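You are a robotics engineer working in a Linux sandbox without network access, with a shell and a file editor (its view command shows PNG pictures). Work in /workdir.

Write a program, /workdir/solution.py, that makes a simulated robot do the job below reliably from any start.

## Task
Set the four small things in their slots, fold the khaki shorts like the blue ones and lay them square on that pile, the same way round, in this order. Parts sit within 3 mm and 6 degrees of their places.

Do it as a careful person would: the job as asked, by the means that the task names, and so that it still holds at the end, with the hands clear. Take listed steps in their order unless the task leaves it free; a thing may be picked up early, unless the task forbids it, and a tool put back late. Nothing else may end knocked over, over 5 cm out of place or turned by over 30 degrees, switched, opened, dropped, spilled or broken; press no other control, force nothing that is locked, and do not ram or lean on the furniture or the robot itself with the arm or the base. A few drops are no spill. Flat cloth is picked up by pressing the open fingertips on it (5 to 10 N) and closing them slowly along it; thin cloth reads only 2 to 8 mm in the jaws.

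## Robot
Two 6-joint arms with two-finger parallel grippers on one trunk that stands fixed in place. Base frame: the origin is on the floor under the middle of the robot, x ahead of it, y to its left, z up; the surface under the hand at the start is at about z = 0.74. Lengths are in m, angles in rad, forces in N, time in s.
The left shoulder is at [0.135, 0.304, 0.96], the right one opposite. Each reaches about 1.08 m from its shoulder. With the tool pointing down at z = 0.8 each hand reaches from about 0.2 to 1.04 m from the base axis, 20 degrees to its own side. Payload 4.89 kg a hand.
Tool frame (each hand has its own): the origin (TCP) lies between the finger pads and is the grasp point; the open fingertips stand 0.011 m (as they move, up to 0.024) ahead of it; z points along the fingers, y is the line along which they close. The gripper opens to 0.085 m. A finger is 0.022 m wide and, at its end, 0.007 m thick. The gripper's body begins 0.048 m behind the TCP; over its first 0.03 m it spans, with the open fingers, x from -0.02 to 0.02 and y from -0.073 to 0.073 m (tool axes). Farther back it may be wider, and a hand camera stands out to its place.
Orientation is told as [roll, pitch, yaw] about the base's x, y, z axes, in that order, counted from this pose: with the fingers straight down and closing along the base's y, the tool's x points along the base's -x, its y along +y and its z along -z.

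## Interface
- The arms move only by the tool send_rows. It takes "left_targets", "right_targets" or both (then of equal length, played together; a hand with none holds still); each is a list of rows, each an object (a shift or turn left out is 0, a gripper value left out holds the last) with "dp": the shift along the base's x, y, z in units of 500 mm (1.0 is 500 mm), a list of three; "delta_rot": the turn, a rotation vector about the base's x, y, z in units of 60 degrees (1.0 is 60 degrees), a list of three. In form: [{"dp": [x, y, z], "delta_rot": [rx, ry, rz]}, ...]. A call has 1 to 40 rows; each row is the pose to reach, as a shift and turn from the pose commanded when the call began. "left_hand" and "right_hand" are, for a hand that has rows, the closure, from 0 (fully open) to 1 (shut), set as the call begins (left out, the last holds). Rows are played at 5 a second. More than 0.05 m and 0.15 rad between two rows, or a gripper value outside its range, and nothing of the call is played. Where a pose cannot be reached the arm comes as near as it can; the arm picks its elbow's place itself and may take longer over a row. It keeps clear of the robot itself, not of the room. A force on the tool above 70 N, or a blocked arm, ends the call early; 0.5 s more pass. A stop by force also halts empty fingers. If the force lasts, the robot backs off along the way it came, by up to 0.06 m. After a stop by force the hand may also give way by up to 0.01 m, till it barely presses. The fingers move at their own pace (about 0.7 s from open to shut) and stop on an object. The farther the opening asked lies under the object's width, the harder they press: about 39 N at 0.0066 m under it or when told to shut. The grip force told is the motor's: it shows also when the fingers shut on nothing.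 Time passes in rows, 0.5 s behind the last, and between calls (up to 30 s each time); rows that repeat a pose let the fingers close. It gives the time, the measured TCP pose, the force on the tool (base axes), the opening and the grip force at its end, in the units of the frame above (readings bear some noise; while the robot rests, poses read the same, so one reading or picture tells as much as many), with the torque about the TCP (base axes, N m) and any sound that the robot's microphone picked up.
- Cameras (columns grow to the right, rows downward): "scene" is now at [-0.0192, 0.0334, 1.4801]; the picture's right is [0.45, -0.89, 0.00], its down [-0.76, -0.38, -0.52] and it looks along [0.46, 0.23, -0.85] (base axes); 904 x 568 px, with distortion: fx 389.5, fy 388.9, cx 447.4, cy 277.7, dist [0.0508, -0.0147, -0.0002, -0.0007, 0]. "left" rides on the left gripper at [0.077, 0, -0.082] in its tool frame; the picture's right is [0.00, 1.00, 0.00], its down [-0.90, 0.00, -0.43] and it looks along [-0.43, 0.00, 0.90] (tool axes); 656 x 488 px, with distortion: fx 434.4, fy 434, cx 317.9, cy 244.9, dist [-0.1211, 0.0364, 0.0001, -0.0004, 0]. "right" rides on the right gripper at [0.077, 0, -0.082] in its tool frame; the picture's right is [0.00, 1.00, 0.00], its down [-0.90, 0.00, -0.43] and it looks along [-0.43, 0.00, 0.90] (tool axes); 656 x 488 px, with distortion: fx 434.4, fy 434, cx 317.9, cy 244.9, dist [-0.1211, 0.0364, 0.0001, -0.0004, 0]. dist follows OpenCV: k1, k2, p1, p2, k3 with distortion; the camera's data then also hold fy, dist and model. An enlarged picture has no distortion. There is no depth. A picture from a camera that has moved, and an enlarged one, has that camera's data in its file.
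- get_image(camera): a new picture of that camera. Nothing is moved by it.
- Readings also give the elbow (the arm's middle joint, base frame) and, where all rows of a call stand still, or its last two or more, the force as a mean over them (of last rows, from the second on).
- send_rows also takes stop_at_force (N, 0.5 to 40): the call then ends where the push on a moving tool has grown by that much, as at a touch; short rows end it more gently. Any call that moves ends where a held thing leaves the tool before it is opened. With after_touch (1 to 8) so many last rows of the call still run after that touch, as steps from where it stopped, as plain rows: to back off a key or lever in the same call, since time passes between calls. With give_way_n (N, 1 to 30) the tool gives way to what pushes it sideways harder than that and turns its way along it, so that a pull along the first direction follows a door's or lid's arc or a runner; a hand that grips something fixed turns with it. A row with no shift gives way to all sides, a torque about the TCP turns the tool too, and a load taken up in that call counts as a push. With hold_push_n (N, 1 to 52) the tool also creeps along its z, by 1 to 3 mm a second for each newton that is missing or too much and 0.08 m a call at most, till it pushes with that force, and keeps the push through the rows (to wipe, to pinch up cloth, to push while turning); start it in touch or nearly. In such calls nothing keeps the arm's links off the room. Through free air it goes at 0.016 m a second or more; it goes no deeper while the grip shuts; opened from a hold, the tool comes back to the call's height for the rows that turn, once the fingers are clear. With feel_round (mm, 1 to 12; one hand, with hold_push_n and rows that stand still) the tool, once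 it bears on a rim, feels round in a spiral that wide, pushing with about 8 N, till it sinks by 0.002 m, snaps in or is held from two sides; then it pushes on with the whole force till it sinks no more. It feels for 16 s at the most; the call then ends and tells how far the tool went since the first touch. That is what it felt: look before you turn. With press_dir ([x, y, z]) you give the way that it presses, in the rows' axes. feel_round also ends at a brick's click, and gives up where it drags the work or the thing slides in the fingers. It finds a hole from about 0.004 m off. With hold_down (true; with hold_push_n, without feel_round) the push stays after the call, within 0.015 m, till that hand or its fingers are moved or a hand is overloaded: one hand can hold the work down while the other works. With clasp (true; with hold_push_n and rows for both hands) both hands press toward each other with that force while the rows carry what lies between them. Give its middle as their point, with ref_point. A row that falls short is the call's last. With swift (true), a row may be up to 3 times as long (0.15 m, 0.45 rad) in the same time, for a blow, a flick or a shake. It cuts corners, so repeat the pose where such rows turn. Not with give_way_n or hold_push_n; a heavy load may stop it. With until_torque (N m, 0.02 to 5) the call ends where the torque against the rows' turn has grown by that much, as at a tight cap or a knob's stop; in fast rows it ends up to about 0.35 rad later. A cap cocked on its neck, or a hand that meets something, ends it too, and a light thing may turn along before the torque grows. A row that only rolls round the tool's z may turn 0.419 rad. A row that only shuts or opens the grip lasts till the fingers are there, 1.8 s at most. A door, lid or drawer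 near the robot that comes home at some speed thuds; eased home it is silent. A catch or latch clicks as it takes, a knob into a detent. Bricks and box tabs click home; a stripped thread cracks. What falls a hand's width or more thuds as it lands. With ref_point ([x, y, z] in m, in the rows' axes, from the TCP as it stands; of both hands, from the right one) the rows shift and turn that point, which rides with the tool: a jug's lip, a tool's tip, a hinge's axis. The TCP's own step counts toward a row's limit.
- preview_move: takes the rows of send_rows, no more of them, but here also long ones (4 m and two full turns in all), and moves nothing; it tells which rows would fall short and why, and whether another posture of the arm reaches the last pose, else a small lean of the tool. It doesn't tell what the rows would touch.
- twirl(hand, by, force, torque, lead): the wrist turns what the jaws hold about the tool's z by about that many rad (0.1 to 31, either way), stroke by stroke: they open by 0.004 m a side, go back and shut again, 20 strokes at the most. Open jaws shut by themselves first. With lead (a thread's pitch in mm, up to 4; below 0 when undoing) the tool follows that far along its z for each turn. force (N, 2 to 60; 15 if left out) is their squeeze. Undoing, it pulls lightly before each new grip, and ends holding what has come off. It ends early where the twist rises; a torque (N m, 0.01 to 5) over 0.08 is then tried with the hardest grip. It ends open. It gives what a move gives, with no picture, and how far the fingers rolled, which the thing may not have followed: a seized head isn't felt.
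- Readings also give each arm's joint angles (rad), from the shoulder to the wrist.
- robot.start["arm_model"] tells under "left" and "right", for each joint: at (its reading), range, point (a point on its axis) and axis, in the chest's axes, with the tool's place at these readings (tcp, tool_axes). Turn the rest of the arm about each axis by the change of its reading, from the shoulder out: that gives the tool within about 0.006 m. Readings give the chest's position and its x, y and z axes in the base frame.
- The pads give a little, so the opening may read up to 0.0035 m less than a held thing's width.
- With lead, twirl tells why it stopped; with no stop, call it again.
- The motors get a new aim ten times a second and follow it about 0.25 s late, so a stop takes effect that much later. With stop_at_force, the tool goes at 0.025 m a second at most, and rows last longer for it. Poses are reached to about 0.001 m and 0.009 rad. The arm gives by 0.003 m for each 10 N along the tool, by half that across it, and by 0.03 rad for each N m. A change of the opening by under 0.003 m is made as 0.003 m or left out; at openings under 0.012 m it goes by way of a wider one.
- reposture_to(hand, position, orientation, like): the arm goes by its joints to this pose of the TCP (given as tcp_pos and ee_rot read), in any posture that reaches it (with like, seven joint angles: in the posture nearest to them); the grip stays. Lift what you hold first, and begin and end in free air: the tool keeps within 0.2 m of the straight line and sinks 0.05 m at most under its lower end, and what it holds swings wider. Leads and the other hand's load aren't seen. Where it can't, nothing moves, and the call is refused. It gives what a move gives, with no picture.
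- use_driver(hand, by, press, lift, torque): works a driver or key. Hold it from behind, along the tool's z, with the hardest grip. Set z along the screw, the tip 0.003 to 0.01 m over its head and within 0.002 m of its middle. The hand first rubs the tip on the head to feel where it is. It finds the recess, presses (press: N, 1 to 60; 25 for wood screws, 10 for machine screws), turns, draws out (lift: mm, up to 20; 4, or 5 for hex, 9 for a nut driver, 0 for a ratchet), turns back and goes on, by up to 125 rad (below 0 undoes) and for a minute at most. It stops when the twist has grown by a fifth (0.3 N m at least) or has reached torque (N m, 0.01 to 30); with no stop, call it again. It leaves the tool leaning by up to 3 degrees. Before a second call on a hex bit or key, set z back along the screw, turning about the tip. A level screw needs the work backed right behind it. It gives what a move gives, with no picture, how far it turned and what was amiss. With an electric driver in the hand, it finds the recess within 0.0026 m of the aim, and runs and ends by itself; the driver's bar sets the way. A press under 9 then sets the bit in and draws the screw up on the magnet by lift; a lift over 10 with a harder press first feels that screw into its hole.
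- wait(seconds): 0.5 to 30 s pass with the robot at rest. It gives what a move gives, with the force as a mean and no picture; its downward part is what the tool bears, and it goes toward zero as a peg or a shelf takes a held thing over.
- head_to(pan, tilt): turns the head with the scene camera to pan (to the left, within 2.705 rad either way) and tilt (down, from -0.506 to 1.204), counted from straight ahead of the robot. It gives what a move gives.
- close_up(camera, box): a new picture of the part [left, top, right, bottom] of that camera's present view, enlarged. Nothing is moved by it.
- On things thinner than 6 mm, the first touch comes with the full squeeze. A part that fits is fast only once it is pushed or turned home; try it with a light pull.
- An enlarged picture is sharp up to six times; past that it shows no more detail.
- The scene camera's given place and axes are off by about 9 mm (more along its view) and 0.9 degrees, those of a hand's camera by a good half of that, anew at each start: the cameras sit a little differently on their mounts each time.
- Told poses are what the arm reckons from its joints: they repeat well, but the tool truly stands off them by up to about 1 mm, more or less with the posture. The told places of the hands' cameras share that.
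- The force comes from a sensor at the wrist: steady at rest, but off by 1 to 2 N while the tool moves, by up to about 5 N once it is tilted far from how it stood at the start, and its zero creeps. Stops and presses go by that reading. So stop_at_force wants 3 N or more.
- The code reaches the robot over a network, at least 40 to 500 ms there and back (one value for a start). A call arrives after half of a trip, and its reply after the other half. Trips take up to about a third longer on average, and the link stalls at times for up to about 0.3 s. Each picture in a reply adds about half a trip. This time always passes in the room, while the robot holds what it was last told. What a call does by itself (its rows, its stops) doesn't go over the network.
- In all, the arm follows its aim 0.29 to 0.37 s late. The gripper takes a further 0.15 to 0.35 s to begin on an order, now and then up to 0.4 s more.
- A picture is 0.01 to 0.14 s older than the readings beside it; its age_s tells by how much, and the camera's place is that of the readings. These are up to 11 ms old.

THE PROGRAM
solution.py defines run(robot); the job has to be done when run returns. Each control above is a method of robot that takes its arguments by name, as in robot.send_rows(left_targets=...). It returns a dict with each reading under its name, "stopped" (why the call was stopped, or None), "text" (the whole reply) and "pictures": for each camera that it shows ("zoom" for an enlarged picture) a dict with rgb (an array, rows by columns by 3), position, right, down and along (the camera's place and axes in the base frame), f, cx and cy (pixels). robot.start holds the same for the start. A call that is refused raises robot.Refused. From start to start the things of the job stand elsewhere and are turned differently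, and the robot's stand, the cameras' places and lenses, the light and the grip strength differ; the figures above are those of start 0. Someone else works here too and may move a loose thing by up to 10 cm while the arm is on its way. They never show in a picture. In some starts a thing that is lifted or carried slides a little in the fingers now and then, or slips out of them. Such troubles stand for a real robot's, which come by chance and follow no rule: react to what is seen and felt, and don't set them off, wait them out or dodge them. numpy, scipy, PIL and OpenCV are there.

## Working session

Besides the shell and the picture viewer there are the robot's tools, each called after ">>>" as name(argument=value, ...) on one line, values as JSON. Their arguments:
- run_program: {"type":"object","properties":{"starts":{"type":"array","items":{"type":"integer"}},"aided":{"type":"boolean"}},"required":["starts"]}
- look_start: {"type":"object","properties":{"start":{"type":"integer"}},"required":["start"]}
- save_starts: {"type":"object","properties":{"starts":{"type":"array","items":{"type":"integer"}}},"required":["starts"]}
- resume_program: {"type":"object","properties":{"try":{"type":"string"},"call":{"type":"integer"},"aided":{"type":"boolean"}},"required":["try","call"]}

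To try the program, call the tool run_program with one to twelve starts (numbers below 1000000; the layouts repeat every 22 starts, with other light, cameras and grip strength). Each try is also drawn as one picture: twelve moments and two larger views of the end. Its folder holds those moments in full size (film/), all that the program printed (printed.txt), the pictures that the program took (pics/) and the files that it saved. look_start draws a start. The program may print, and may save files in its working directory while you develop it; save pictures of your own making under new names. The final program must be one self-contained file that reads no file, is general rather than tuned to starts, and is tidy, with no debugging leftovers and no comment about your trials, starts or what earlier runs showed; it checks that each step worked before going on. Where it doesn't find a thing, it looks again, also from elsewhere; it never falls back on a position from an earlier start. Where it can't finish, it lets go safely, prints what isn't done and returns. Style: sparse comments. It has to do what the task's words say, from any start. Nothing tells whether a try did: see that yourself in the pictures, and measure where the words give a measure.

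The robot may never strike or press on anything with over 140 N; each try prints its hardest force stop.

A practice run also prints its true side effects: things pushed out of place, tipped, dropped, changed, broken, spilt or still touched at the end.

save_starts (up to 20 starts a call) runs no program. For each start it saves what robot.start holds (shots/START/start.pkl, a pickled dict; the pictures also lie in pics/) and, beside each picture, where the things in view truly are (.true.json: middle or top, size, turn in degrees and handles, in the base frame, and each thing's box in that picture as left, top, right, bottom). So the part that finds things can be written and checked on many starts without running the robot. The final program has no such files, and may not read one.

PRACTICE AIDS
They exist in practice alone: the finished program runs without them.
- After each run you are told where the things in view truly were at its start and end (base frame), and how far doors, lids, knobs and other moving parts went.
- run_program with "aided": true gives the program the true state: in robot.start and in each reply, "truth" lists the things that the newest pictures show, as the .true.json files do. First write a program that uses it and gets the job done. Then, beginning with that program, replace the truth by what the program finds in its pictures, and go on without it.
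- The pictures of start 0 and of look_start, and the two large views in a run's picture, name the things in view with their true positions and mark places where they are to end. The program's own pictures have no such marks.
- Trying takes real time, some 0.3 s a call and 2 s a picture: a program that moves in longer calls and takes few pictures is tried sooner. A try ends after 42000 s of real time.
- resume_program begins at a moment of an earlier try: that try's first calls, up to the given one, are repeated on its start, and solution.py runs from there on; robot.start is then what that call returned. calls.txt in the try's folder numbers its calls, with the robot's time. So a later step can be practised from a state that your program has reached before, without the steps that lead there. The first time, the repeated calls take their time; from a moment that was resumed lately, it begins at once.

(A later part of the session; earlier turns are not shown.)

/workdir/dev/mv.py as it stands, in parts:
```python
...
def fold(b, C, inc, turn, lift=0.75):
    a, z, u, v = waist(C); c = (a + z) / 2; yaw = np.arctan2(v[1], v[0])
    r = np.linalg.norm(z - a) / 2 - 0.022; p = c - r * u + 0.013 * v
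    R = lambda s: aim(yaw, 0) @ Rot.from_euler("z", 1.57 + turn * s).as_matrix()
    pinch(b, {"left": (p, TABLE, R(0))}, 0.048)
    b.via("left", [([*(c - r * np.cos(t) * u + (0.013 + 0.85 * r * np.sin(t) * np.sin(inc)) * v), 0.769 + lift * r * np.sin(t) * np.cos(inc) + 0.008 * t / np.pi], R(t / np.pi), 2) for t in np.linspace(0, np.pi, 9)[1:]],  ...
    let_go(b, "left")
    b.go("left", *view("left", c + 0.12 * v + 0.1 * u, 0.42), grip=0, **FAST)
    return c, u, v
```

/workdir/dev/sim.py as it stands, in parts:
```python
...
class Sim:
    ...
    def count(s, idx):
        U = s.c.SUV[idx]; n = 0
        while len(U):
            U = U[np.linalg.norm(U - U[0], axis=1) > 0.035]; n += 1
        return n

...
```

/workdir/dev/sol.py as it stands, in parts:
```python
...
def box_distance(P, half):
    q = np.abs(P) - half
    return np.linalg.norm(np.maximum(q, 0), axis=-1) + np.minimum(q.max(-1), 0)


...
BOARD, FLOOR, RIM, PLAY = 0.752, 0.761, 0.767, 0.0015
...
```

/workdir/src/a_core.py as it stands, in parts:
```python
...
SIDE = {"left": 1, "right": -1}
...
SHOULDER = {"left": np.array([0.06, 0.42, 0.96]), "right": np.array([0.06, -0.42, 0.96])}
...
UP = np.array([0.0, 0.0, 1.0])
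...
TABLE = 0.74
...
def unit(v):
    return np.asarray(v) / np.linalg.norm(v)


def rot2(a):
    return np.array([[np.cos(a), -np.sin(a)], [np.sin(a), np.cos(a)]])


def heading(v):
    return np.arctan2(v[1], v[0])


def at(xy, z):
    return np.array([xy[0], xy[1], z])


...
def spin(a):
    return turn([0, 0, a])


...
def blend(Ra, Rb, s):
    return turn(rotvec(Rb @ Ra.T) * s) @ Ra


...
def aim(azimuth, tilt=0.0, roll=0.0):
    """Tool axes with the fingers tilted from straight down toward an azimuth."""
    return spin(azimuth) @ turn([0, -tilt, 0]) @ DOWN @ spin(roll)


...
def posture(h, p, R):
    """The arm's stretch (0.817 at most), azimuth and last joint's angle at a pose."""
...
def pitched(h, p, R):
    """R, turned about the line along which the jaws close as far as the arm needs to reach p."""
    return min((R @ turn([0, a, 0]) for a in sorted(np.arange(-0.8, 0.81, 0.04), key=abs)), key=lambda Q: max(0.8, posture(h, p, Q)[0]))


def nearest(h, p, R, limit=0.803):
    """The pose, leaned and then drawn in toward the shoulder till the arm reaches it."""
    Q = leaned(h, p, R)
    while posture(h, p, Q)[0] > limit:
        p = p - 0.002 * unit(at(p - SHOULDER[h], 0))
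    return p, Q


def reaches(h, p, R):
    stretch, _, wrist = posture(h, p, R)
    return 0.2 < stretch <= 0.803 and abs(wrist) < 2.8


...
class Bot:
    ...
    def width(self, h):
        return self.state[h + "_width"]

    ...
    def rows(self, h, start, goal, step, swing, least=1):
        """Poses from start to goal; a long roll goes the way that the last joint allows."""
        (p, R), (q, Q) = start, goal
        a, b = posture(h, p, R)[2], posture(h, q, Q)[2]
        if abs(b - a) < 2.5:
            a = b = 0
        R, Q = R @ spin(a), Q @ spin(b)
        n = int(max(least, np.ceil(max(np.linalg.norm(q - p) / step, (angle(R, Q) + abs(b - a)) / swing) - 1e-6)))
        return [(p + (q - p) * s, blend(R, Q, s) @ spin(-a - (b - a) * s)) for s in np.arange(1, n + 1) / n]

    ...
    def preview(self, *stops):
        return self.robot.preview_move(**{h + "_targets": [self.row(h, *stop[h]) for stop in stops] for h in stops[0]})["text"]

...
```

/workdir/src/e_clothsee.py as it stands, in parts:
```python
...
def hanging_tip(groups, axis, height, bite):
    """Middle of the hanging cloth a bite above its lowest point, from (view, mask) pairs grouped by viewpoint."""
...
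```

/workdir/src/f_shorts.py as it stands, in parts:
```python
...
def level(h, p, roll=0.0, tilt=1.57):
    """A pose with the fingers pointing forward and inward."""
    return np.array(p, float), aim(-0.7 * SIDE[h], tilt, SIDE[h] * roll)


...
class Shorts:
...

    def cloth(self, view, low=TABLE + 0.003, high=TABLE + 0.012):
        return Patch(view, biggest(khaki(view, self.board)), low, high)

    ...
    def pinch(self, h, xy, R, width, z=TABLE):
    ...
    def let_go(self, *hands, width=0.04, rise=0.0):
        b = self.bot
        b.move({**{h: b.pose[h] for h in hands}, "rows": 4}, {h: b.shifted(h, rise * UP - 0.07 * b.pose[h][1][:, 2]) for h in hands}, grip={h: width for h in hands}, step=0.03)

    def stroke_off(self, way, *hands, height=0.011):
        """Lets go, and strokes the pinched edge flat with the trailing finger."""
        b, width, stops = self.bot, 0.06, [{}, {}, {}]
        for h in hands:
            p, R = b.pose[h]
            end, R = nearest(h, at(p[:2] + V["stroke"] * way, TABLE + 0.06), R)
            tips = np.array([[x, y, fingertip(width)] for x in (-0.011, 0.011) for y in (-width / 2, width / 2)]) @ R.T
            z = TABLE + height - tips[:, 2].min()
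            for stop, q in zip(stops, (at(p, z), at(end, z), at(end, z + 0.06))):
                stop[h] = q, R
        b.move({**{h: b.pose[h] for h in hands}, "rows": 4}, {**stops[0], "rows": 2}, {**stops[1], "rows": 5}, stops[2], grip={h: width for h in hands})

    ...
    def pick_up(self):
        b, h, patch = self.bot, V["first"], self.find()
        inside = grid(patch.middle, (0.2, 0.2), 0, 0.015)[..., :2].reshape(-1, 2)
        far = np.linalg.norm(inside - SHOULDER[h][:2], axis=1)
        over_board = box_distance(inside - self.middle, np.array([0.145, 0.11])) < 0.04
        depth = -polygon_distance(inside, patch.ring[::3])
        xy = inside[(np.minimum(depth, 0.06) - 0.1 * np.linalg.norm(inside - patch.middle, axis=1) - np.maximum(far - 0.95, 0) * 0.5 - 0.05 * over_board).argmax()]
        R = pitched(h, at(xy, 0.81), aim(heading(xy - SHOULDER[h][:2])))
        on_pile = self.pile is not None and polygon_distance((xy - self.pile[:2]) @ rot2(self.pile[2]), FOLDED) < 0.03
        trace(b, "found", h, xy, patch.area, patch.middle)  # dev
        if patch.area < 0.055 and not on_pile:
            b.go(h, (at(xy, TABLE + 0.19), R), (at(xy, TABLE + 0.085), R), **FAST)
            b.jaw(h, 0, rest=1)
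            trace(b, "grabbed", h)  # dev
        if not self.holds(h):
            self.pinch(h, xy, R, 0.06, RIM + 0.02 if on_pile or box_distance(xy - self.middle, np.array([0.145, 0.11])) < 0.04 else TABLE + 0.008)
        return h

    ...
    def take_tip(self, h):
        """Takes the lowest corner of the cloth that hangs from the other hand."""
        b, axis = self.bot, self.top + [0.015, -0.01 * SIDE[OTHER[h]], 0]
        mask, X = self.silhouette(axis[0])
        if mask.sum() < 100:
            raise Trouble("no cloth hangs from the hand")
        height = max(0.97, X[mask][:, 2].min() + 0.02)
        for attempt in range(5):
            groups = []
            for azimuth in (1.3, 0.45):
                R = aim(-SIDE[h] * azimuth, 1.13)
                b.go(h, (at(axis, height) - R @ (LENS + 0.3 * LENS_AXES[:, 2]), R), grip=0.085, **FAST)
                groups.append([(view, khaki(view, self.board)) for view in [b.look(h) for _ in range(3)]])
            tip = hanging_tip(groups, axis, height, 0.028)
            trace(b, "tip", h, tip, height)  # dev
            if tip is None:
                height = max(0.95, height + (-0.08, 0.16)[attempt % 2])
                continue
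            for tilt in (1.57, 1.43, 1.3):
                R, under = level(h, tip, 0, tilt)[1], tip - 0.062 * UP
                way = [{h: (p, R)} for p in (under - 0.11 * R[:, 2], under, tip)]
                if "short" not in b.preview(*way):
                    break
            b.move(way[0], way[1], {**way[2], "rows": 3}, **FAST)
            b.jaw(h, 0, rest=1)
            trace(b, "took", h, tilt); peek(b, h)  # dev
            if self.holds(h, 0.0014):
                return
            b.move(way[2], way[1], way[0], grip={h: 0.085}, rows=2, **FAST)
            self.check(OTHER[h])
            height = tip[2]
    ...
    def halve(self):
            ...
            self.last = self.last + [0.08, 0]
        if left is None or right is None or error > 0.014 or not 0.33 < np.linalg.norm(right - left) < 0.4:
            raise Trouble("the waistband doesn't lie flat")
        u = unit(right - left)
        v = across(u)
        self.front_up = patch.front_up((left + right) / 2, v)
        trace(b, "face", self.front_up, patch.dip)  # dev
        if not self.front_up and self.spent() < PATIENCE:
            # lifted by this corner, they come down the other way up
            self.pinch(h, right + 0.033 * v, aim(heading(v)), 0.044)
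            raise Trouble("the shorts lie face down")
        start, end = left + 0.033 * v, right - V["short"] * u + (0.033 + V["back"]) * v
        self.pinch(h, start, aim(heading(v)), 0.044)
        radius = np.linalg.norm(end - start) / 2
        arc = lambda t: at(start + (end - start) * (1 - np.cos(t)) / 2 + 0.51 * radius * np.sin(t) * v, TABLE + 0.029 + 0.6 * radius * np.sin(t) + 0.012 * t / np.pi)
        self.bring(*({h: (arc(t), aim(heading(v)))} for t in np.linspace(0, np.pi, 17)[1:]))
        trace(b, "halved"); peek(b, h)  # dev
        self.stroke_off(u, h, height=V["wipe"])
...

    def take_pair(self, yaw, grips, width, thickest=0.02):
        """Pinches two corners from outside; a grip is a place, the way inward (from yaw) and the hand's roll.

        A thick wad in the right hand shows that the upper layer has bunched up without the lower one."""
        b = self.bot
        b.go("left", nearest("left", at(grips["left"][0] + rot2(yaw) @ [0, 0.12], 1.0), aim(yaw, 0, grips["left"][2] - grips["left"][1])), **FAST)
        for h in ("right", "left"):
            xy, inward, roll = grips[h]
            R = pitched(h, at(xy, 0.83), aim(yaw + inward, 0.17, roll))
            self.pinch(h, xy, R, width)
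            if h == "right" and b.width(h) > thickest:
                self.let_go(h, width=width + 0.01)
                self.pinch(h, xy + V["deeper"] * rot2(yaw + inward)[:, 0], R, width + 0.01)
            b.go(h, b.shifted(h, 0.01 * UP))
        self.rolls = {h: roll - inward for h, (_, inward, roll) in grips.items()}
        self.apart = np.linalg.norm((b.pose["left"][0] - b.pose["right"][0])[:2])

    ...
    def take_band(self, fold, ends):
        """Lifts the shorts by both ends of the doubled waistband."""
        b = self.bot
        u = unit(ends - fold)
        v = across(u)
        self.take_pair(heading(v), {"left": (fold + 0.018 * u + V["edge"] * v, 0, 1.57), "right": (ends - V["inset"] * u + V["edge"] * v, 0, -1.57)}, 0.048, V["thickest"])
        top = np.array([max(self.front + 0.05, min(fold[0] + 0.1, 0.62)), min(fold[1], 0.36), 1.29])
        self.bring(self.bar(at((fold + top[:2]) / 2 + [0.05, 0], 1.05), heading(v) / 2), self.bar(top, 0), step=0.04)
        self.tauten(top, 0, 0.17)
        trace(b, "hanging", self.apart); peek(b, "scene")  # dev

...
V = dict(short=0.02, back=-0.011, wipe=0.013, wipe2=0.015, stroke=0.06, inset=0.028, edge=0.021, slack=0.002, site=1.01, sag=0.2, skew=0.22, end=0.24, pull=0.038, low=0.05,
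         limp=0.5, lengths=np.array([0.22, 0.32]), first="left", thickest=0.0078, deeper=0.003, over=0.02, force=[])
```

```bash
cd /workdir; cat src/e_clothsee.py; cat src/b_vision.py; grep -n "^V = " -A3 src/*.py
```

```text
# ---------------------------------------------------------------- seeing cloth

PILE_TOP = 0.772
# the shorts' half width against the distance below the waistband
WAIST, SEAM = 0.187, ([0, 0.04, 0.1, 0.16, 0.22, 0.27, 0.33, 0.475], [0.187, 0.187, 0.216, 0.243, 0.264, 0.277, 0.289, 0.31])
# outline of folded shorts: x runs from the crease to the waistband, y toward the centre fold
FOLDED = np.array([[-0.136, 0.1525], [0.136, 0.1525], [0.136, -0.0345], [0.096, -0.0345], [0.067, -0.0485], [0.067, -0.1575], [-0.078, -0.1365], [-0.136, -0.1245]])
# the part of their top that has no seam or edge
PANEL = np.array([[-0.11, 0.125], [0.06, 0.125], [0.06, 0], [-0.11, -0.065]])


def greenness(view):
    """How much greener each pixel is than wood and wall, and which pixels are bluish."""
    L = logs(view.rgb, 1.2)
    green, warm = L @ np.float32([-1, 2, -1]), L[..., 0] - L[..., 2]
    lit = (L[..., 1] > np.log(22)) & ~view.hidden
    bluish = warm < np.percentile(warm[lit], 70) - 0.65
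    return (green - np.percentile(green[lit & ~bluish], 25)) * (L[..., 1] > np.log(12)) * ~view.hidden, bluish


def tidy(mask, radius=2):
    return cv2.morphologyEx(cv2.morphologyEx(np.uint8(mask), cv2.MORPH_OPEN, disc(radius)), cv2.MORPH_CLOSE, disc(radius))


def biggest(mask, within=None):
    """The connected piece of a mask that has the most pixels (within a region), with its holes filled."""
    count, labels = cv2.connectedComponents(np.uint8(mask))
    votes = np.bincount(labels.ravel() if within is None else labels[within], minlength=count + 1)[1:]
    piece = np.uint8((labels == 1 + votes.argmax()) & (votes.max() > 0))
    return cv2.drawContours(piece, cv2.findContours(piece, cv2.RETR_EXTERNAL, cv2.CHAIN_APPROX_NONE)[0], -1, 1, -1)


def khaki(view, board):
    """The shorts' pixels. The board (given by its corners) has nearly their hue, but is paler."""
    green, bluish = greenness(view)
    mask = (green > 0.115) & ~bluish
    behind = cover(view, [board]) if ((board - view.pos) @ view.R[:, 2] > 0.02).all() else np.zeros_like(mask)
    sure = cv2.erode(np.uint8(mask & ~behind), disc(4)) > 0
    light = cv2.GaussianBlur(grey(view.rgb), (0, 0), 1.2)
    if sure.sum() > 500:
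        behind &= (light > 1.15 * np.percentile(light[sure], 80)) | (green < 0.8 * np.median(green[sure]))
    return tidy(mask & ~behind, 3)


def blue(view):
    green, bluish = greenness(view)
    return tidy(bluish & (green < -0.03), 3)


def polygon_distance(xy, corners):
    """Distance to a polygon's outline, below zero inside."""
    a, d = xy[..., None, :] - corners, np.roll(corners, -1, 0) - corners
    gap = np.linalg.norm(a - np.clip((a * d).sum(-1) / (d * d).sum(-1), 0, 1)[..., None] * d, axis=-1).min(-1)
    b = a - d
    winding = np.arctan2(a[..., 0] * b[..., 1] - a[..., 1] * b[..., 0], (a * b).sum(-1)).sum(-1)
    return np.where(abs(winding) > 3, -gap, gap)


class Patch:
    """The outline of something flat that lies between two heights."""

    def __init__(self, view, mask, low, high):
        self.view, self.area = view, 0
        contours = cv2.findContours(mask, cv2.RETR_EXTERNAL, cv2.CHAIN_APPROX_NONE)[0]
        if contours and len(contours[0]) > 60:
            px = contours[0][::3, 0]
            free = cv2.erode(np.uint8(~view.hidden), disc(5), borderValue=0)[px[:, 1], px[:, 0]] > 0
            along = np.roll(px, -2, 0) - np.roll(px, 2, 0)
            xy, beside = (view.plane(q, high)[:, :2] for q in (px, px + along[:, ::-1] * [-0.2, 0.2]))
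            facing = ((beside - xy) * (view.pos[:2] - xy)).sum(1) > 0
            xy[facing] = view.plane(px, low)[facing, :2]
            shape = cv2.moments(np.float32(1000 * xy))
            self.area, self.middle = shape["m00"] / 1e6, np.array([shape["m10"], shape["m01"]]) / max(shape["m00"], 1) / 1000
            self.ring, self.points, self.whole = xy, xy[free], free.mean() > 0.97

    def local(self, place):
        return (self.points - place[:2]) @ rot2(place[2])

    def fit(self, yaws):
        """Place (x, y, yaw) of the folded outline that suits the patch best, and the mean misfit."""
        misfit = lambda p: polygon_distance(self.local(p)[::2], FOLDED)
        fits = [least_squares(misfit, [*(self.middle - rot2(a) @ [-0.012, 0.018]), a], x_scale=[0.01, 0.01, 0.1], loss="soft_l1", f_scale=0.004, max_nfev=20) for a in yaws]
        best = min(fits, key=lambda fit: fit.cost)
        return best.x, abs(best.fun).mean()

    def corner(self, near, a, b):
        """The corner near a point, between two edges that run from it in the directions a and b."""
        for _ in range(3):
            d = (self.points - near) @ np.c_[a, b]
            first = d[(abs(d[:, 0] - 0.03) < 0.018) & (abs(d[:, 1]) < 0.04), 1]
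            second = d[(abs(d[:, 1] - 0.024) < 0.012) & (abs(d[:, 0]) < 0.05), 0]
            near = near + (np.median(first) * b if len(first) > 2 else 0) + (np.median(second) * a if len(second) > 2 else 0)
        return near if min(len(first), len(second)) > 2 and np.linalg.norm(self.points - near, axis=1).min() < 0.025 else None

    def waistband(self, yaw):
        """Left and right end of a waistband from which the shorts run in about the direction yaw."""
        v = np.arange(0.01, 0.09, 0.01)
        model = np.vstack([np.c_[np.zeros(21), np.linspace(-WAIST, WAIST, 21)]] + [np.c_[v, side * np.interp(v, *SEAM)] for side in (-1, 1)])
        options = []
        for a in yaw + np.arange(-0.6, 0.61, 0.06):
            xy = self.points @ rot2(a)
            for middle in xy[xy[:, 0] < xy[:, 0].min() + 0.08][::2]:
                options.append((np.minimum(np.linalg.norm(middle + model[:, None] - xy[::2], axis=2).min(1), 0.035).mean(), a, rot2(a) @ middle))
        error, a, middle = min(options, key=lambda option: option[0])
        down, left = rot2(a).T
        ends = [self.corner(middle + side * WAIST * left, -side * left, down) for side in (1, -1)]
        return (*ends, error)

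    def front_up(self, middle, down):
        """Whether the seam under the waistband dips in the middle, as it does on the front alone."""
        light = self.view.sample(grid(middle + 0.045 * down, (0.04, 0.17), TABLE + 0.005, 0.001, heading(down)), logs(self.view.rgb, 0.7)[..., 1])
        line = cv2.GaussianBlur(light, (0, 0), sigmaX=6, sigmaY=4) - cv2.GaussianBlur(light, (0, 0), sigmaX=6, sigmaY=1)
        edge, side = self.local([*middle, heading(down)]), np.linspace(-0.17, 0.17, line.shape[1])
        edge = edge[(edge[:, 0] < 0.03) & (abs(edge[:, 1]) < 0.17)]
        depth = 0.001 * line[25:70].argmax(0) - np.polyval(np.polyfit(edge[:, 1], edge[:, 0], 2), side)
        dip = np.median(depth[abs(side) < 0.05]) - np.median(depth[abs(side) > 0.13])
        self.dip = dip  # dev
        return dip > 0.006

    def creased(self, place, z):
        """Share of the folded shorts' plain top that shows ridges."""
        X = grid(place, (0.13, 0.14), z, 0.001, place[2])
        light = cv2.GaussianBlur(self.view.sample(X, logs(self.view.rgb, 0.7)[..., 1]), (0, 0), 1.5)
        seen = cv2.erode(self.view.sample(X, np.uint8(~self.view.hidden)), disc(6)) > 0
        plain = seen & (polygon_distance((X[..., :2] - place[:2]) @ rot2(place[2]), PANEL) < 0)
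        return (np.hypot(*np.gradient(light))[plain] > 0.02).sum() / max(plain.sum(), 1)


def hanging_tip(groups, axis, height, bite):
    """Middle of the hanging cloth a bite above its lowest point, from (view, mask) pairs grouped by viewpoint."""
    zs = height + np.arange(-0.09, 0.16, 0.005)
    X = np.stack([grid(axis, (0.16, 0.16), z, 0.005) for z in zs])
    flat = X.reshape(-1, X.shape[2], 3)
    solid = np.all([np.mean([view.sample(flat, mask) for view, mask in group], 0) > 0.5 for group in groups], 0).reshape(X.shape[:3])
    labels = label(solid)[0]
    if not solid.any():
        return None
    solid = labels == np.bincount(labels[solid]).argmax()
    low = np.flatnonzero(solid.sum((1, 2)) > 2)
    if len(low) < 12 or low[0] == 0:
        return None
    top = low[0] + round(bite / 0.005)
    labels = label(solid[:top + 1])[0]
    lobe = labels == np.bincount(labels[low[0]][solid[low[0]]]).argmax()
    return at(X[:top + 1][lobe].mean(0), zs[top])


# ---------------------------------------------------------------- pictures

class View:
    """A picture with its camera; mount is the camera's own error (shift, rotation vector)."""

    def __init__(self, pic, mount=np.zeros(6)):
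        self.rgb = np.ascontiguousarray(pic["rgb"])
        self.K = np.array([[pic["f"], 0, pic["cx"]], [0, pic.get("fy", pic["f"]), pic["cy"]], [0, 0, 1.0]])
        self.dist = np.array(pic.get("dist", np.zeros(5)), float)
        self.told = np.array(pic["position"], float), Rot.from_matrix(np.c_[pic["right"], pic["down"], pic["along"]]).as_matrix()
        self.hidden = np.zeros(self.rgb.shape[:2], bool)
        self.seat(mount)

    def seat(self, mount):
        self.pos, self.R = self.told[0] + self.told[1] @ mount[:3], self.told[1] @ turn(mount[3:])
        return self

    def project(self, X):
        V = (np.asarray(X, float) - self.pos) @ self.R
        xy = V[..., :2] / np.maximum(V[..., 2:], 1e-3)
        r2 = np.minimum((xy ** 2).sum(-1, keepdims=True), 2.5)
        return xy * (1 + self.dist[0] * r2 + self.dist[1] * r2 ** 2) * self.K.diagonal()[:2] + self.K[:2, 2]

    def sights(self, px):
        xy = cv2.undistortPoints(np.asarray(px, float).reshape(-1, 1, 2), self.K, self.dist)[:, 0]
        d = np.c_[xy, np.ones(len(xy))]
        return d / np.linalg.norm(d, axis=1, keepdims=True)

    def rays(self, px):
        return self.sights(px) @ self.R.T

    def plane(self, px, z):
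        d = self.rays(px)
        return self.pos + d * ((z - self.pos[2]) / d[:, 2])[:, None]

    def sample(self, X, image=None):
        uv = self.project(X).astype(np.float32)
        return cv2.remap(self.rgb if image is None else image, uv[..., 0], uv[..., 1], cv2.INTER_LINEAR)


def grid(centre, half, z, res, yaw=0.0):
    """Points of a level patch, indexed along its x and y."""
    xs, ys = (np.arange(-round(h / res), round(h / res) + 1) * res for h in half)
    xy = np.stack(np.meshgrid(xs, ys, indexing="ij"), -1) @ rot2(yaw).T + centre[:2]
    return np.dstack([xy, np.full(xy.shape[:2], z)])


def box_distance(P, half):
    q = np.abs(P) - half
    return np.linalg.norm(np.maximum(q, 0), axis=-1) + np.minimum(q.max(-1), 0)


def grey(rgb):
    return rgb.astype(np.float32) @ np.float32([0.2, 0.5, 0.3])


def logs(rgb, blur=1.0):
    return np.log(cv2.GaussianBlur(rgb.astype(np.float32), (0, 0), blur) + 3)


def disc(radius):
    return cv2.getStructuringElement(cv2.MORPH_ELLIPSE, (2 * radius + 1,) * 2)


def cover(view, pieces):
    drawn = np.zeros(view.rgb.shape[:2], np.uint8)
    for piece in pieces:
        cv2.fillConvexPoly(drawn, cv2.convexHull(view.project(piece).round().astype(np.int32)), 1)
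    return drawn > 0


def jaws(view, width):
    """Pixels that the hand's own fingers may cover."""
    tip = fingertip(width) + 0.002
    pieces = [[[x, side * (width / 2 + y), z] for x in (-0.013, 0.013) for y in (-0.001, thick) for z in (-0.045, end)]
              for side in (-1, 1) for thick, end in ((0.01, tip), (0.034, tip - 0.025))]
    return cover(view, view.told[0] + (np.array(pieces) - LENS) @ LENS_AXES @ view.told[1].T)
src/f_shorts.py:544:V = dict(short=0.02, back=-0.011, wipe=0.013, wipe2=0.015, stroke=0.06, inset=0.028, edge=0.021, slack=0.002, site=1.01, sag=0.2, skew=0.22, end=0.24, pull=0.038, low=0.05,
src/f_shorts.py-545-         limp=0.5, lengths=np.array([0.22, 0.32]), first="left", thickest=0.0078, deeper=0.003, over=0.02, force=[])
```

```bash
cd /workdir; cp -r src /tmp/src_pre022; grep -n "^BOARD\|^RIM\|BOARD *=\|RIM *=\|BOARD, \|def local\|def world" src/*.py; sed -n 1,30p src/c_partsee.py; sed -n 1,60p src/d_parts.py; cat dev/tows.py
```

```text
src/c_partsee.py:5:BOARD, FLOOR, RIM, PLAY = 0.752, 0.761, 0.767, 0.0015
src/d_parts.py:14:    def world(self, xy, z):
src/d_parts.py:17:    def local(self, xy):
src/d_parts.py:124:        z = np.where(box_distance(xy + [0.078, 0], np.array([0.145, 0.11])) < 0.003, BOARD, TABLE)
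src/e_clothsee.py:78:    def local(self, place):
src/m_ghost.py:14:    def local(s, place):
src/m_prev.py:6:    def world(s, xy, z): return at(s.m + [0.078, 0] + xy, z)


# ---------------------------------------------------------------- the caddy and its parts

BOARD, FLOOR, RIM, PLAY = 0.752, 0.761, 0.767, 0.0015
# size of each part, and the middle of its slot in the caddy's frame
PARTS = {"magnet": ((0.04, 0.033, 0.02), (-0.0318, 0.055)), "tape": ((0.056, 0.056, 0.019), (0.0251, 0.05)),
         "stone": ((0.07, 0.025, 0.02), (0.0251, -0.045)), "chalk": ((0.06, 0.018, 0.018), (-0.0318, -0.045))}
# weights of the log colours that make a part stand out, and how far below the part's own level its edge lies
TINT = {"chalk": ((-1, 2, -1), 0.35), "magnet": ((1, -1, 0), 0.45), "stone": ((-1, 0, 1), 0.2), "tape": ((-1, 0, 1), 0.11)}
CUBE = np.array([[i, j, k] for i in (-0.5, 0.5) for j in (-0.5, 0.5) for k in (-0.5, 0.5)])
POLES = [CUBE * [0.008, 0.006, 0.02] + [x, 0.0135, 0] for x in (-0.016, 0.016)]
AROUND = np.array([rot2(a)[0] for a in np.arange(48) * np.pi / 24])


def slot_distance(name, xy):
    (length, width, _), middle = PARTS[name]
    if name == "tape":
        return np.linalg.norm(xy - middle, axis=-1) - length / 2 - PLAY
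    return box_distance(xy - middle, np.array([width, length]) / 2 + PLAY)


def find_caddy(view, centre, half, yaws, res):
    """Best match of the caddy's pattern of slots: (x, y, yaw) and its score."""
    X = grid(centre, half, RIM - 0.003, res)
    top = np.log(grey(view.sample(X)) + 20)
    best = None, 0
    for yaw in yaws:
        xy = grid([0, 0], (0.1, 0.1), 0, res, -yaw)[..., :2]
        pattern = np.clip(0.5 - np.min([slot_distance(n, xy) for n in PARTS], 0) / res / 2, 0, 1).astype(np.float32)


class Kit:
    """Finds the caddy and seats the parts with the left hand."""

    def __init__(self, bot):
        self.bot = bot
        self.caddy = None
        self.edge = None
        self.lying = {}
        self.failed = []
        self.done, self.felt = set(), set()

    def world(self, xy, z):
        return at(self.caddy[:2] + rot2(self.caddy[2]) @ xy, z)

    def local(self, xy):
        return (xy[..., :2] - self.caddy[:2]) @ rot2(self.caddy[2])

    def in_caddy(self, p):
        return box_distance(self.local(p), np.array([0.062, 0.095])) < 0

    def survey(self):
        b = self.bot
        b.move({h: parked(h) for h in HANDS}, grip={h: 0.085 for h in HANDS}, **FAST)
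        for pan, tilt in ((0.15, 0.85), (-0.3, 0.9), (0.5, 0.8), (0.0, 0.55), (0.0, 1.15)):
            b.call("head_to", pan=pan, tilt=tilt)
            self.caddy, score = find_caddy(b.look("scene"), [0.7, 0.1], (0.55, 0.6), np.arange(-np.pi, np.pi, 0.12), 0.003)
            if score > 0.62 and self.calibrate("left"):
                self.find_edge()
                for h in HANDS:
                    b.go(h, b.shifted(h, 0.05 * UP), parked(h), **FAST)
                    if h == "left":
                        self.calibrate("right")
                return
        raise Trouble("the caddy wasn't found")

    def caddy_in(self, view):
        place, score = find_caddy(view, self.caddy, (0.15, 0.17), self.caddy[2] + np.arange(-0.12, 0.13, 0.03), 0.0012)
        return slot_edges(view, place) if score > 0.6 else {}

    def calibrate(self, h):
        """Measures how the hand's camera sits on its mount, from views of the empty slots."""
        b, shots = self.bot, []
        for offset, distance, swivel, slant in (((0, 0), 0.24, -1.2, 0.35), ((0, 0), 0.24, 1.2, 0.35), ((0.03, 0), 0.36, 0, 0.1), ((-0.14, 0), 0.4, 0.4 * SIDE[h], 0)):
            b.go(h, eye(h, self.world(offset, RIM), distance, swivel, slant), **FAST)
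            view = b.look(h)
            edges = self.caddy_in(view)
            if edges:
                shots.append((view, edges))
        if len(shots) < 3:
            return False
        mount, caddy, error = calibrate(shots, self.caddy)
        trace(b, "calibrated", h, mount, caddy, error, len(shots))  # dev
        if error < 0.0005:
            b.mount[h], self.caddy = mount, caddy if h == "left" else self.caddy
        return error < 0.0005

    def relocate(self):
        """Measures the caddy's place anew by its empty slots."""
"""tows.py RUNS: tow geometry in the pile's frame against the drag of the blue ones"""
from real import *
import glob
def rows(runs):
  for run in runs:
    for d in sorted(glob.glob(f"/workdir/runs/{run}_start*")):
        s=d.split("start")[-1]; L=open(d+"/log.txt").read().splitlines(); P=[json.loads(l) for l in open(d+"/pics.jsonl")]
        T=lambda l:float(l[1:].split("|")[0]); vecs=lambda l:[np.array(json.loads(x)) for x in re.findall(r"\[[^\[\]|]*\]",l)]
        for i,l in enumerate(L):
            if "] drawn" not in l: continue
            prev=lambda tag:next(m for m in L[i::-1] if tag in m)
            pile=vecs(prev("] pile ["))[0]; pile[2]=heading(rot2(pile[2])[:,0]); pk=prev("] pack ["); yaw=vecs(pk)[0][2]
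            ld=[m for m in L[:i] if "] landed" in m and T(m)>T(pk)]; st=ld[0] if ld else prev("] pinch left")
            if ld: yaw=float(st.split("landed")[1].split()[0])
            start=vecs(st.split("| L")[1])[0][:2]; goal=vecs(l)[0]
            blues=lambda p:sorted([t for t in (p["truth"] or []) if "folded" in t["name"]],key=lambda t:-t["middle" if "middle" in t else "centre"][2])
            b0=[blues(p) for p in P if p["t"]<T(st) and len(blues(p))==2][-1]; b1=[blues(p) for p in P if p["t"]>=T(l)-.1 and len(blues(p))==2]
            c=lambda t:np.array(t["middle" if "middle" in t else "centre"][:2])
            nxt=[m for m in L[i:] if "] pack [" in m]; end=vecs(nxt[0])[0] if nxt else None
            yield dict(run=run,s=s,pile=pile,yaw=yaw,start=start,goal=goal,over=(c(b0[0])-c(b0[1]))@rot2(pile[2]),b0=b0,drag=c(b1[min(1,len(b1)-1)][0])-c(b0[0]) if b1 else np.zeros(2),end=end,ferry=bool(ld),force=vecs(l.split("| L")[1])[1],t=T(l)-T(st))
if __name__=="__main__":
  im=np.full((800,800,3),255,np.uint8); px=lambda xy:np.int32(np.c_[200-xy[:,1]*900,200+0*xy[:,0]+(0.55-xy[:,0])*900-100])
  cv2.polylines(im,[px(FOLDED)],True,(0,0,0),2)
  for r in rows(sys.argv[1].split(",")):
    pile=r["pile"]; last=pile[2]+DIAGONAL; pl,hd=tow(r["start"],r["yaw"]+DIAGONAL,r["goal"],last+(.02 if r["run"]>"020" else 0)); loc=(pl-pile[:2])@rot2(pile[2])
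    k=np.argmax(box_distance(loc,np.array([.139,.158]))<0); dr=np.linalg.norm(r["drag"])
    e=r["end"]; de=None if e is None else np.r_[1000*(e[:2]-pile[:2])@rot2(pile[2]),100*heading(rot2(e[2]-pile[2])[:,0])].round()
    print(r["run"],r["s"],"F" if r["ferry"] else " ","drag %2.0f"%(1000*dr),"over",(1000*r["over"]).round(),"turn",[t.get("turn",t.get("yaw")) for t in r["b0"]],"entry",(1000*loc[k]).round(),"k",k,"hd %.2f"%(hd[k]-last),"course %.2f"%(heading(pl[k+1]-pl[k])-last),"yaw0 %.2f"%(r["yaw"]-pile[2]),"end",de,"F",r["force"],"t %.1f"%r["t"])
    cv2.polylines(im,[px(loc)],False,(0,0,255) if dr>.02 else (0,160,255) if dr>.005 else (0,150,0),1); cv2.putText(im,r["s"],tuple(int(v) for v in px(loc)[0]),0,.4,(0,0,0))
  cv2.imwrite("/workdir/pics/m.png",im)
```

```bash
cd /workdir; python3 - <<'E'
import re
def sub(path, a, b, n=1):
    s=open(path).read(); assert s.count(a)>=1, (path,a); assert n==0 or s.count(a)==n,(a,s.count(a)); open(path,"w").write(s.replace(a,b))
A="src/a_core.py"; F="src/f_shorts.py"; C="src/e_clothsee.py"
sub(A,'''def reaches(h, p, R):''','''def reined(h, p, R):
    """The pose, shifted toward the shoulder if the arm is too short for it."""
    while posture(h, p, R)[0] > 0.813:
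        p = p - 0.002 * unit((p - 0.242 * R[:, 2] - SHOULDER[h]) * [1, 1, p[2] > 1])
    return p, R


def reaches(h, p, R):''')
sub(A,'''        return [(p + (q - p) * s, blend(R, Q, s) @ spin(-a - (b - a) * s)) for s in np.arange(1, n + 1) / n]''',
'''        return [reined(h, p + (q - p) * s, blend(R, Q, s) @ spin(-a - (b - a) * s)) for s in np.arange(1, n) / n] + [goal]''')
sub(F,'''            for tilt in (1.57, 1.43, 1.3):
                R, under = level(h, tip, 0, tilt)[1], tip - 0.062 * UP
                way = [{h: (p, R)} for p in (under - 0.11 * R[:, 2], under, tip)]
                if "short" not in b.preview(*way):
                    break''','''            for tilt in (1.57, 1.43, 1.3, 1.15):
                R, under = aim(-SIDE[h] * catch, tilt), tip - 0.062 * UP
                way = [{h: (p, R)} for p in (under - 0.11 * R[:, 2], under, tip)]
                wrist = under[2] + 0.242 * np.cos(tilt) - 0.1 * np.sin(tilt)
                if wrist > RIM + 0.098 and "short" not in b.preview(*way):
                    break''')
sub(F,'''        for attempt in range(5):
            groups = []''','''        for attempt, (catch, bite) in enumerate(((0.7, 0.028), (1.2, 0.028), (0.45, 0.022), (1.0, 0.035), (0.7, 0.022))):
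            groups = []''')
sub(F,"hanging_tip(groups, axis, height, 0.028)","hanging_tip(groups, axis, height, bite)")
sub(F,'''            end, R = nearest(h, at(p[:2] + V["stroke"] * way, TABLE + 0.06), R)''','''            length = next((s for s in np.arange(0, 0.06, 0.005) if self.off_board(p[:2] + (s + 0.035) * way) < 0.025), 0.06)
            end, R = nearest(h, at(p[:2] + length * way, TABLE + 0.06), R)''')
sub(F,'''    def cloth(self, view,''','''    def off_board(self, xy):
        return box_distance(xy - self.middle, np.array([0.145, 0.11]))

    def cloth(self, view,''')
sub(F,"over_board = box_distance(inside - self.middle, np.array([0.145, 0.11])) < 0.04","over_board = self.off_board(inside) < 0.04")
sub(F,"on_pile or box_distance(xy - self.middle, np.array([0.145, 0.11])) < 0.04 else","on_pile or self.off_board(xy) < 0.04 else")
sub(C,"return dip > 0.006","return dip > 0.004")
sub(F,'''            # lifted by this corner, they come down the other way up
            self.pinch(h, right + 0.033 * v, aim(heading(v)), 0.044)''','''            # lifted by this leg, they come down the other way up
            leg = (left + right) / 2 + 0.15 * u + 0.28 * v
            self.pinch(h, leg, pitched(h, at(leg, 0.83), aim(heading(v))), 0.06)''')
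sub(F,'''    def take_pair(self, yaw, grips, width, thickest=0.02):
        """Pinches two corners from outside; a grip is a place, the way inward (from yaw) and the hand's roll.

        A thick wad in the right hand shows that the upper layer has bunched up without the lower one."""''','''    def take_pair(self, yaw, grips, width):
        """Pinches two corners from outside; a grip is a place, the way inward (from yaw) and the hand's roll."""''')
sub(F,'''            R = pitched(h, at(xy, 0.83), aim(yaw + inward, 0.17, roll))
            self.pinch(h, xy, R, width)
            if h == "right" and b.width(h) > thickest:
                self.let_go(h, width=width + 0.01)
                self.pinch(h, xy + V["deeper"] * rot2(yaw + inward)[:, 0], R, width + 0.01)
''','''            self.pinch(h, xy, pitched(h, at(xy, 0.83), aim(yaw + inward, 0.17, roll)), width)
''')
sub(F,', 0.048, V["thickest"])',', 0.048)')
sub(F,"short=0.02, back=-0.011","short=0.024, back=-0.004")
sub(F,' stroke=0.06,',''); sub(F,' thickest=0.0078, deeper=0.003,','')
E
grep -n "BOARD" src/f_shorts.py | head; cat dev/halves.py | head -30
```

```text
56:        self.middle = kit.world([-0.078, 0], BOARD)[:2]
"""halves.py RUNS: true waistband corners against the right pinch"""
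from real import *
import glob
for run in sys.argv[1].split(","):
  for d in sorted(glob.glob(f"/workdir/runs/{run}_start*")):
    s=d.split("start")[-1]; L=open(d+"/log.txt").read().splitlines(); P=[json.loads(l) for l in open(d+"/pics.jsonl")]
    T=lambda l:float(l[1:].split("|")[0]); vecs=lambda l:[np.array(json.loads(x)) for x in re.findall(r"\[[^\[\]|]*\]",l)]
    def kh(t,after=False):
        Q=[(p["t"],x) for p in P for x in p["truth"] or [] if "khaki" in x["name"]]
        return np.array(([x for tt,x in Q if tt>=t-.06][0] if after else [x for tt,x in Q if tt<=t+.06][-1])["own_corners"])[2:,:2]
    for i,l in enumerate(L):
        if "] doubled [" not in l: continue
        a,b,mid,right=vecs(l)[:4]; u=unit(b-a); w=across(u); wb=next(m for m in L[i::-1] if "] waistband" in m); l0,r0=vecs(wb)[:2]
        W0=kh(T(wb)); k=np.linalg.norm(W0-l0,axis=1).argmin(); u0=unit(r0-l0); B=np.c_[u0,across(u0)]
        hv=next(m for m in L[i::-1] if "] halved" in m); W1=kh(T(hv),True); W=kh(T(l))
        pr=[m for m in L[i:] if "] pinch right" in m]; wd=1000*float(re.search(r"R \[.*?\] \[.*?\] (\S+)",pr[0]).group(1)) if pr else 0
        pk=[m for m in L[i:] if "] pack [" in m]; 
        xy=b-.028*u+(.018 if run=="020" or s in("182","194") else .021)*w; f=lambda x:str((1000*x).round().astype(int).tolist())
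        print(run,s,"seen-true L",f((l0-W0[k])@B),"R",f((r0-W0[1-k])@B),"len %.3f"%np.linalg.norm(r0-l0),"| held top-bot",f((W1[k]-W1[1-k])@B),"after",f((W[k]-W[1-k])@B),"bot moved",f((W[1-k]-W0[1-k])@B),"| pinch-bot",f((xy-W[1-k])@B),"pinch-top",f((xy-W[k])@B),"len %.3f"%np.linalg.norm(b-a),"w %.1f"%wd, (pk[0].split("| L")[0].split("] ")[-1][:22] if pk else ""))
```

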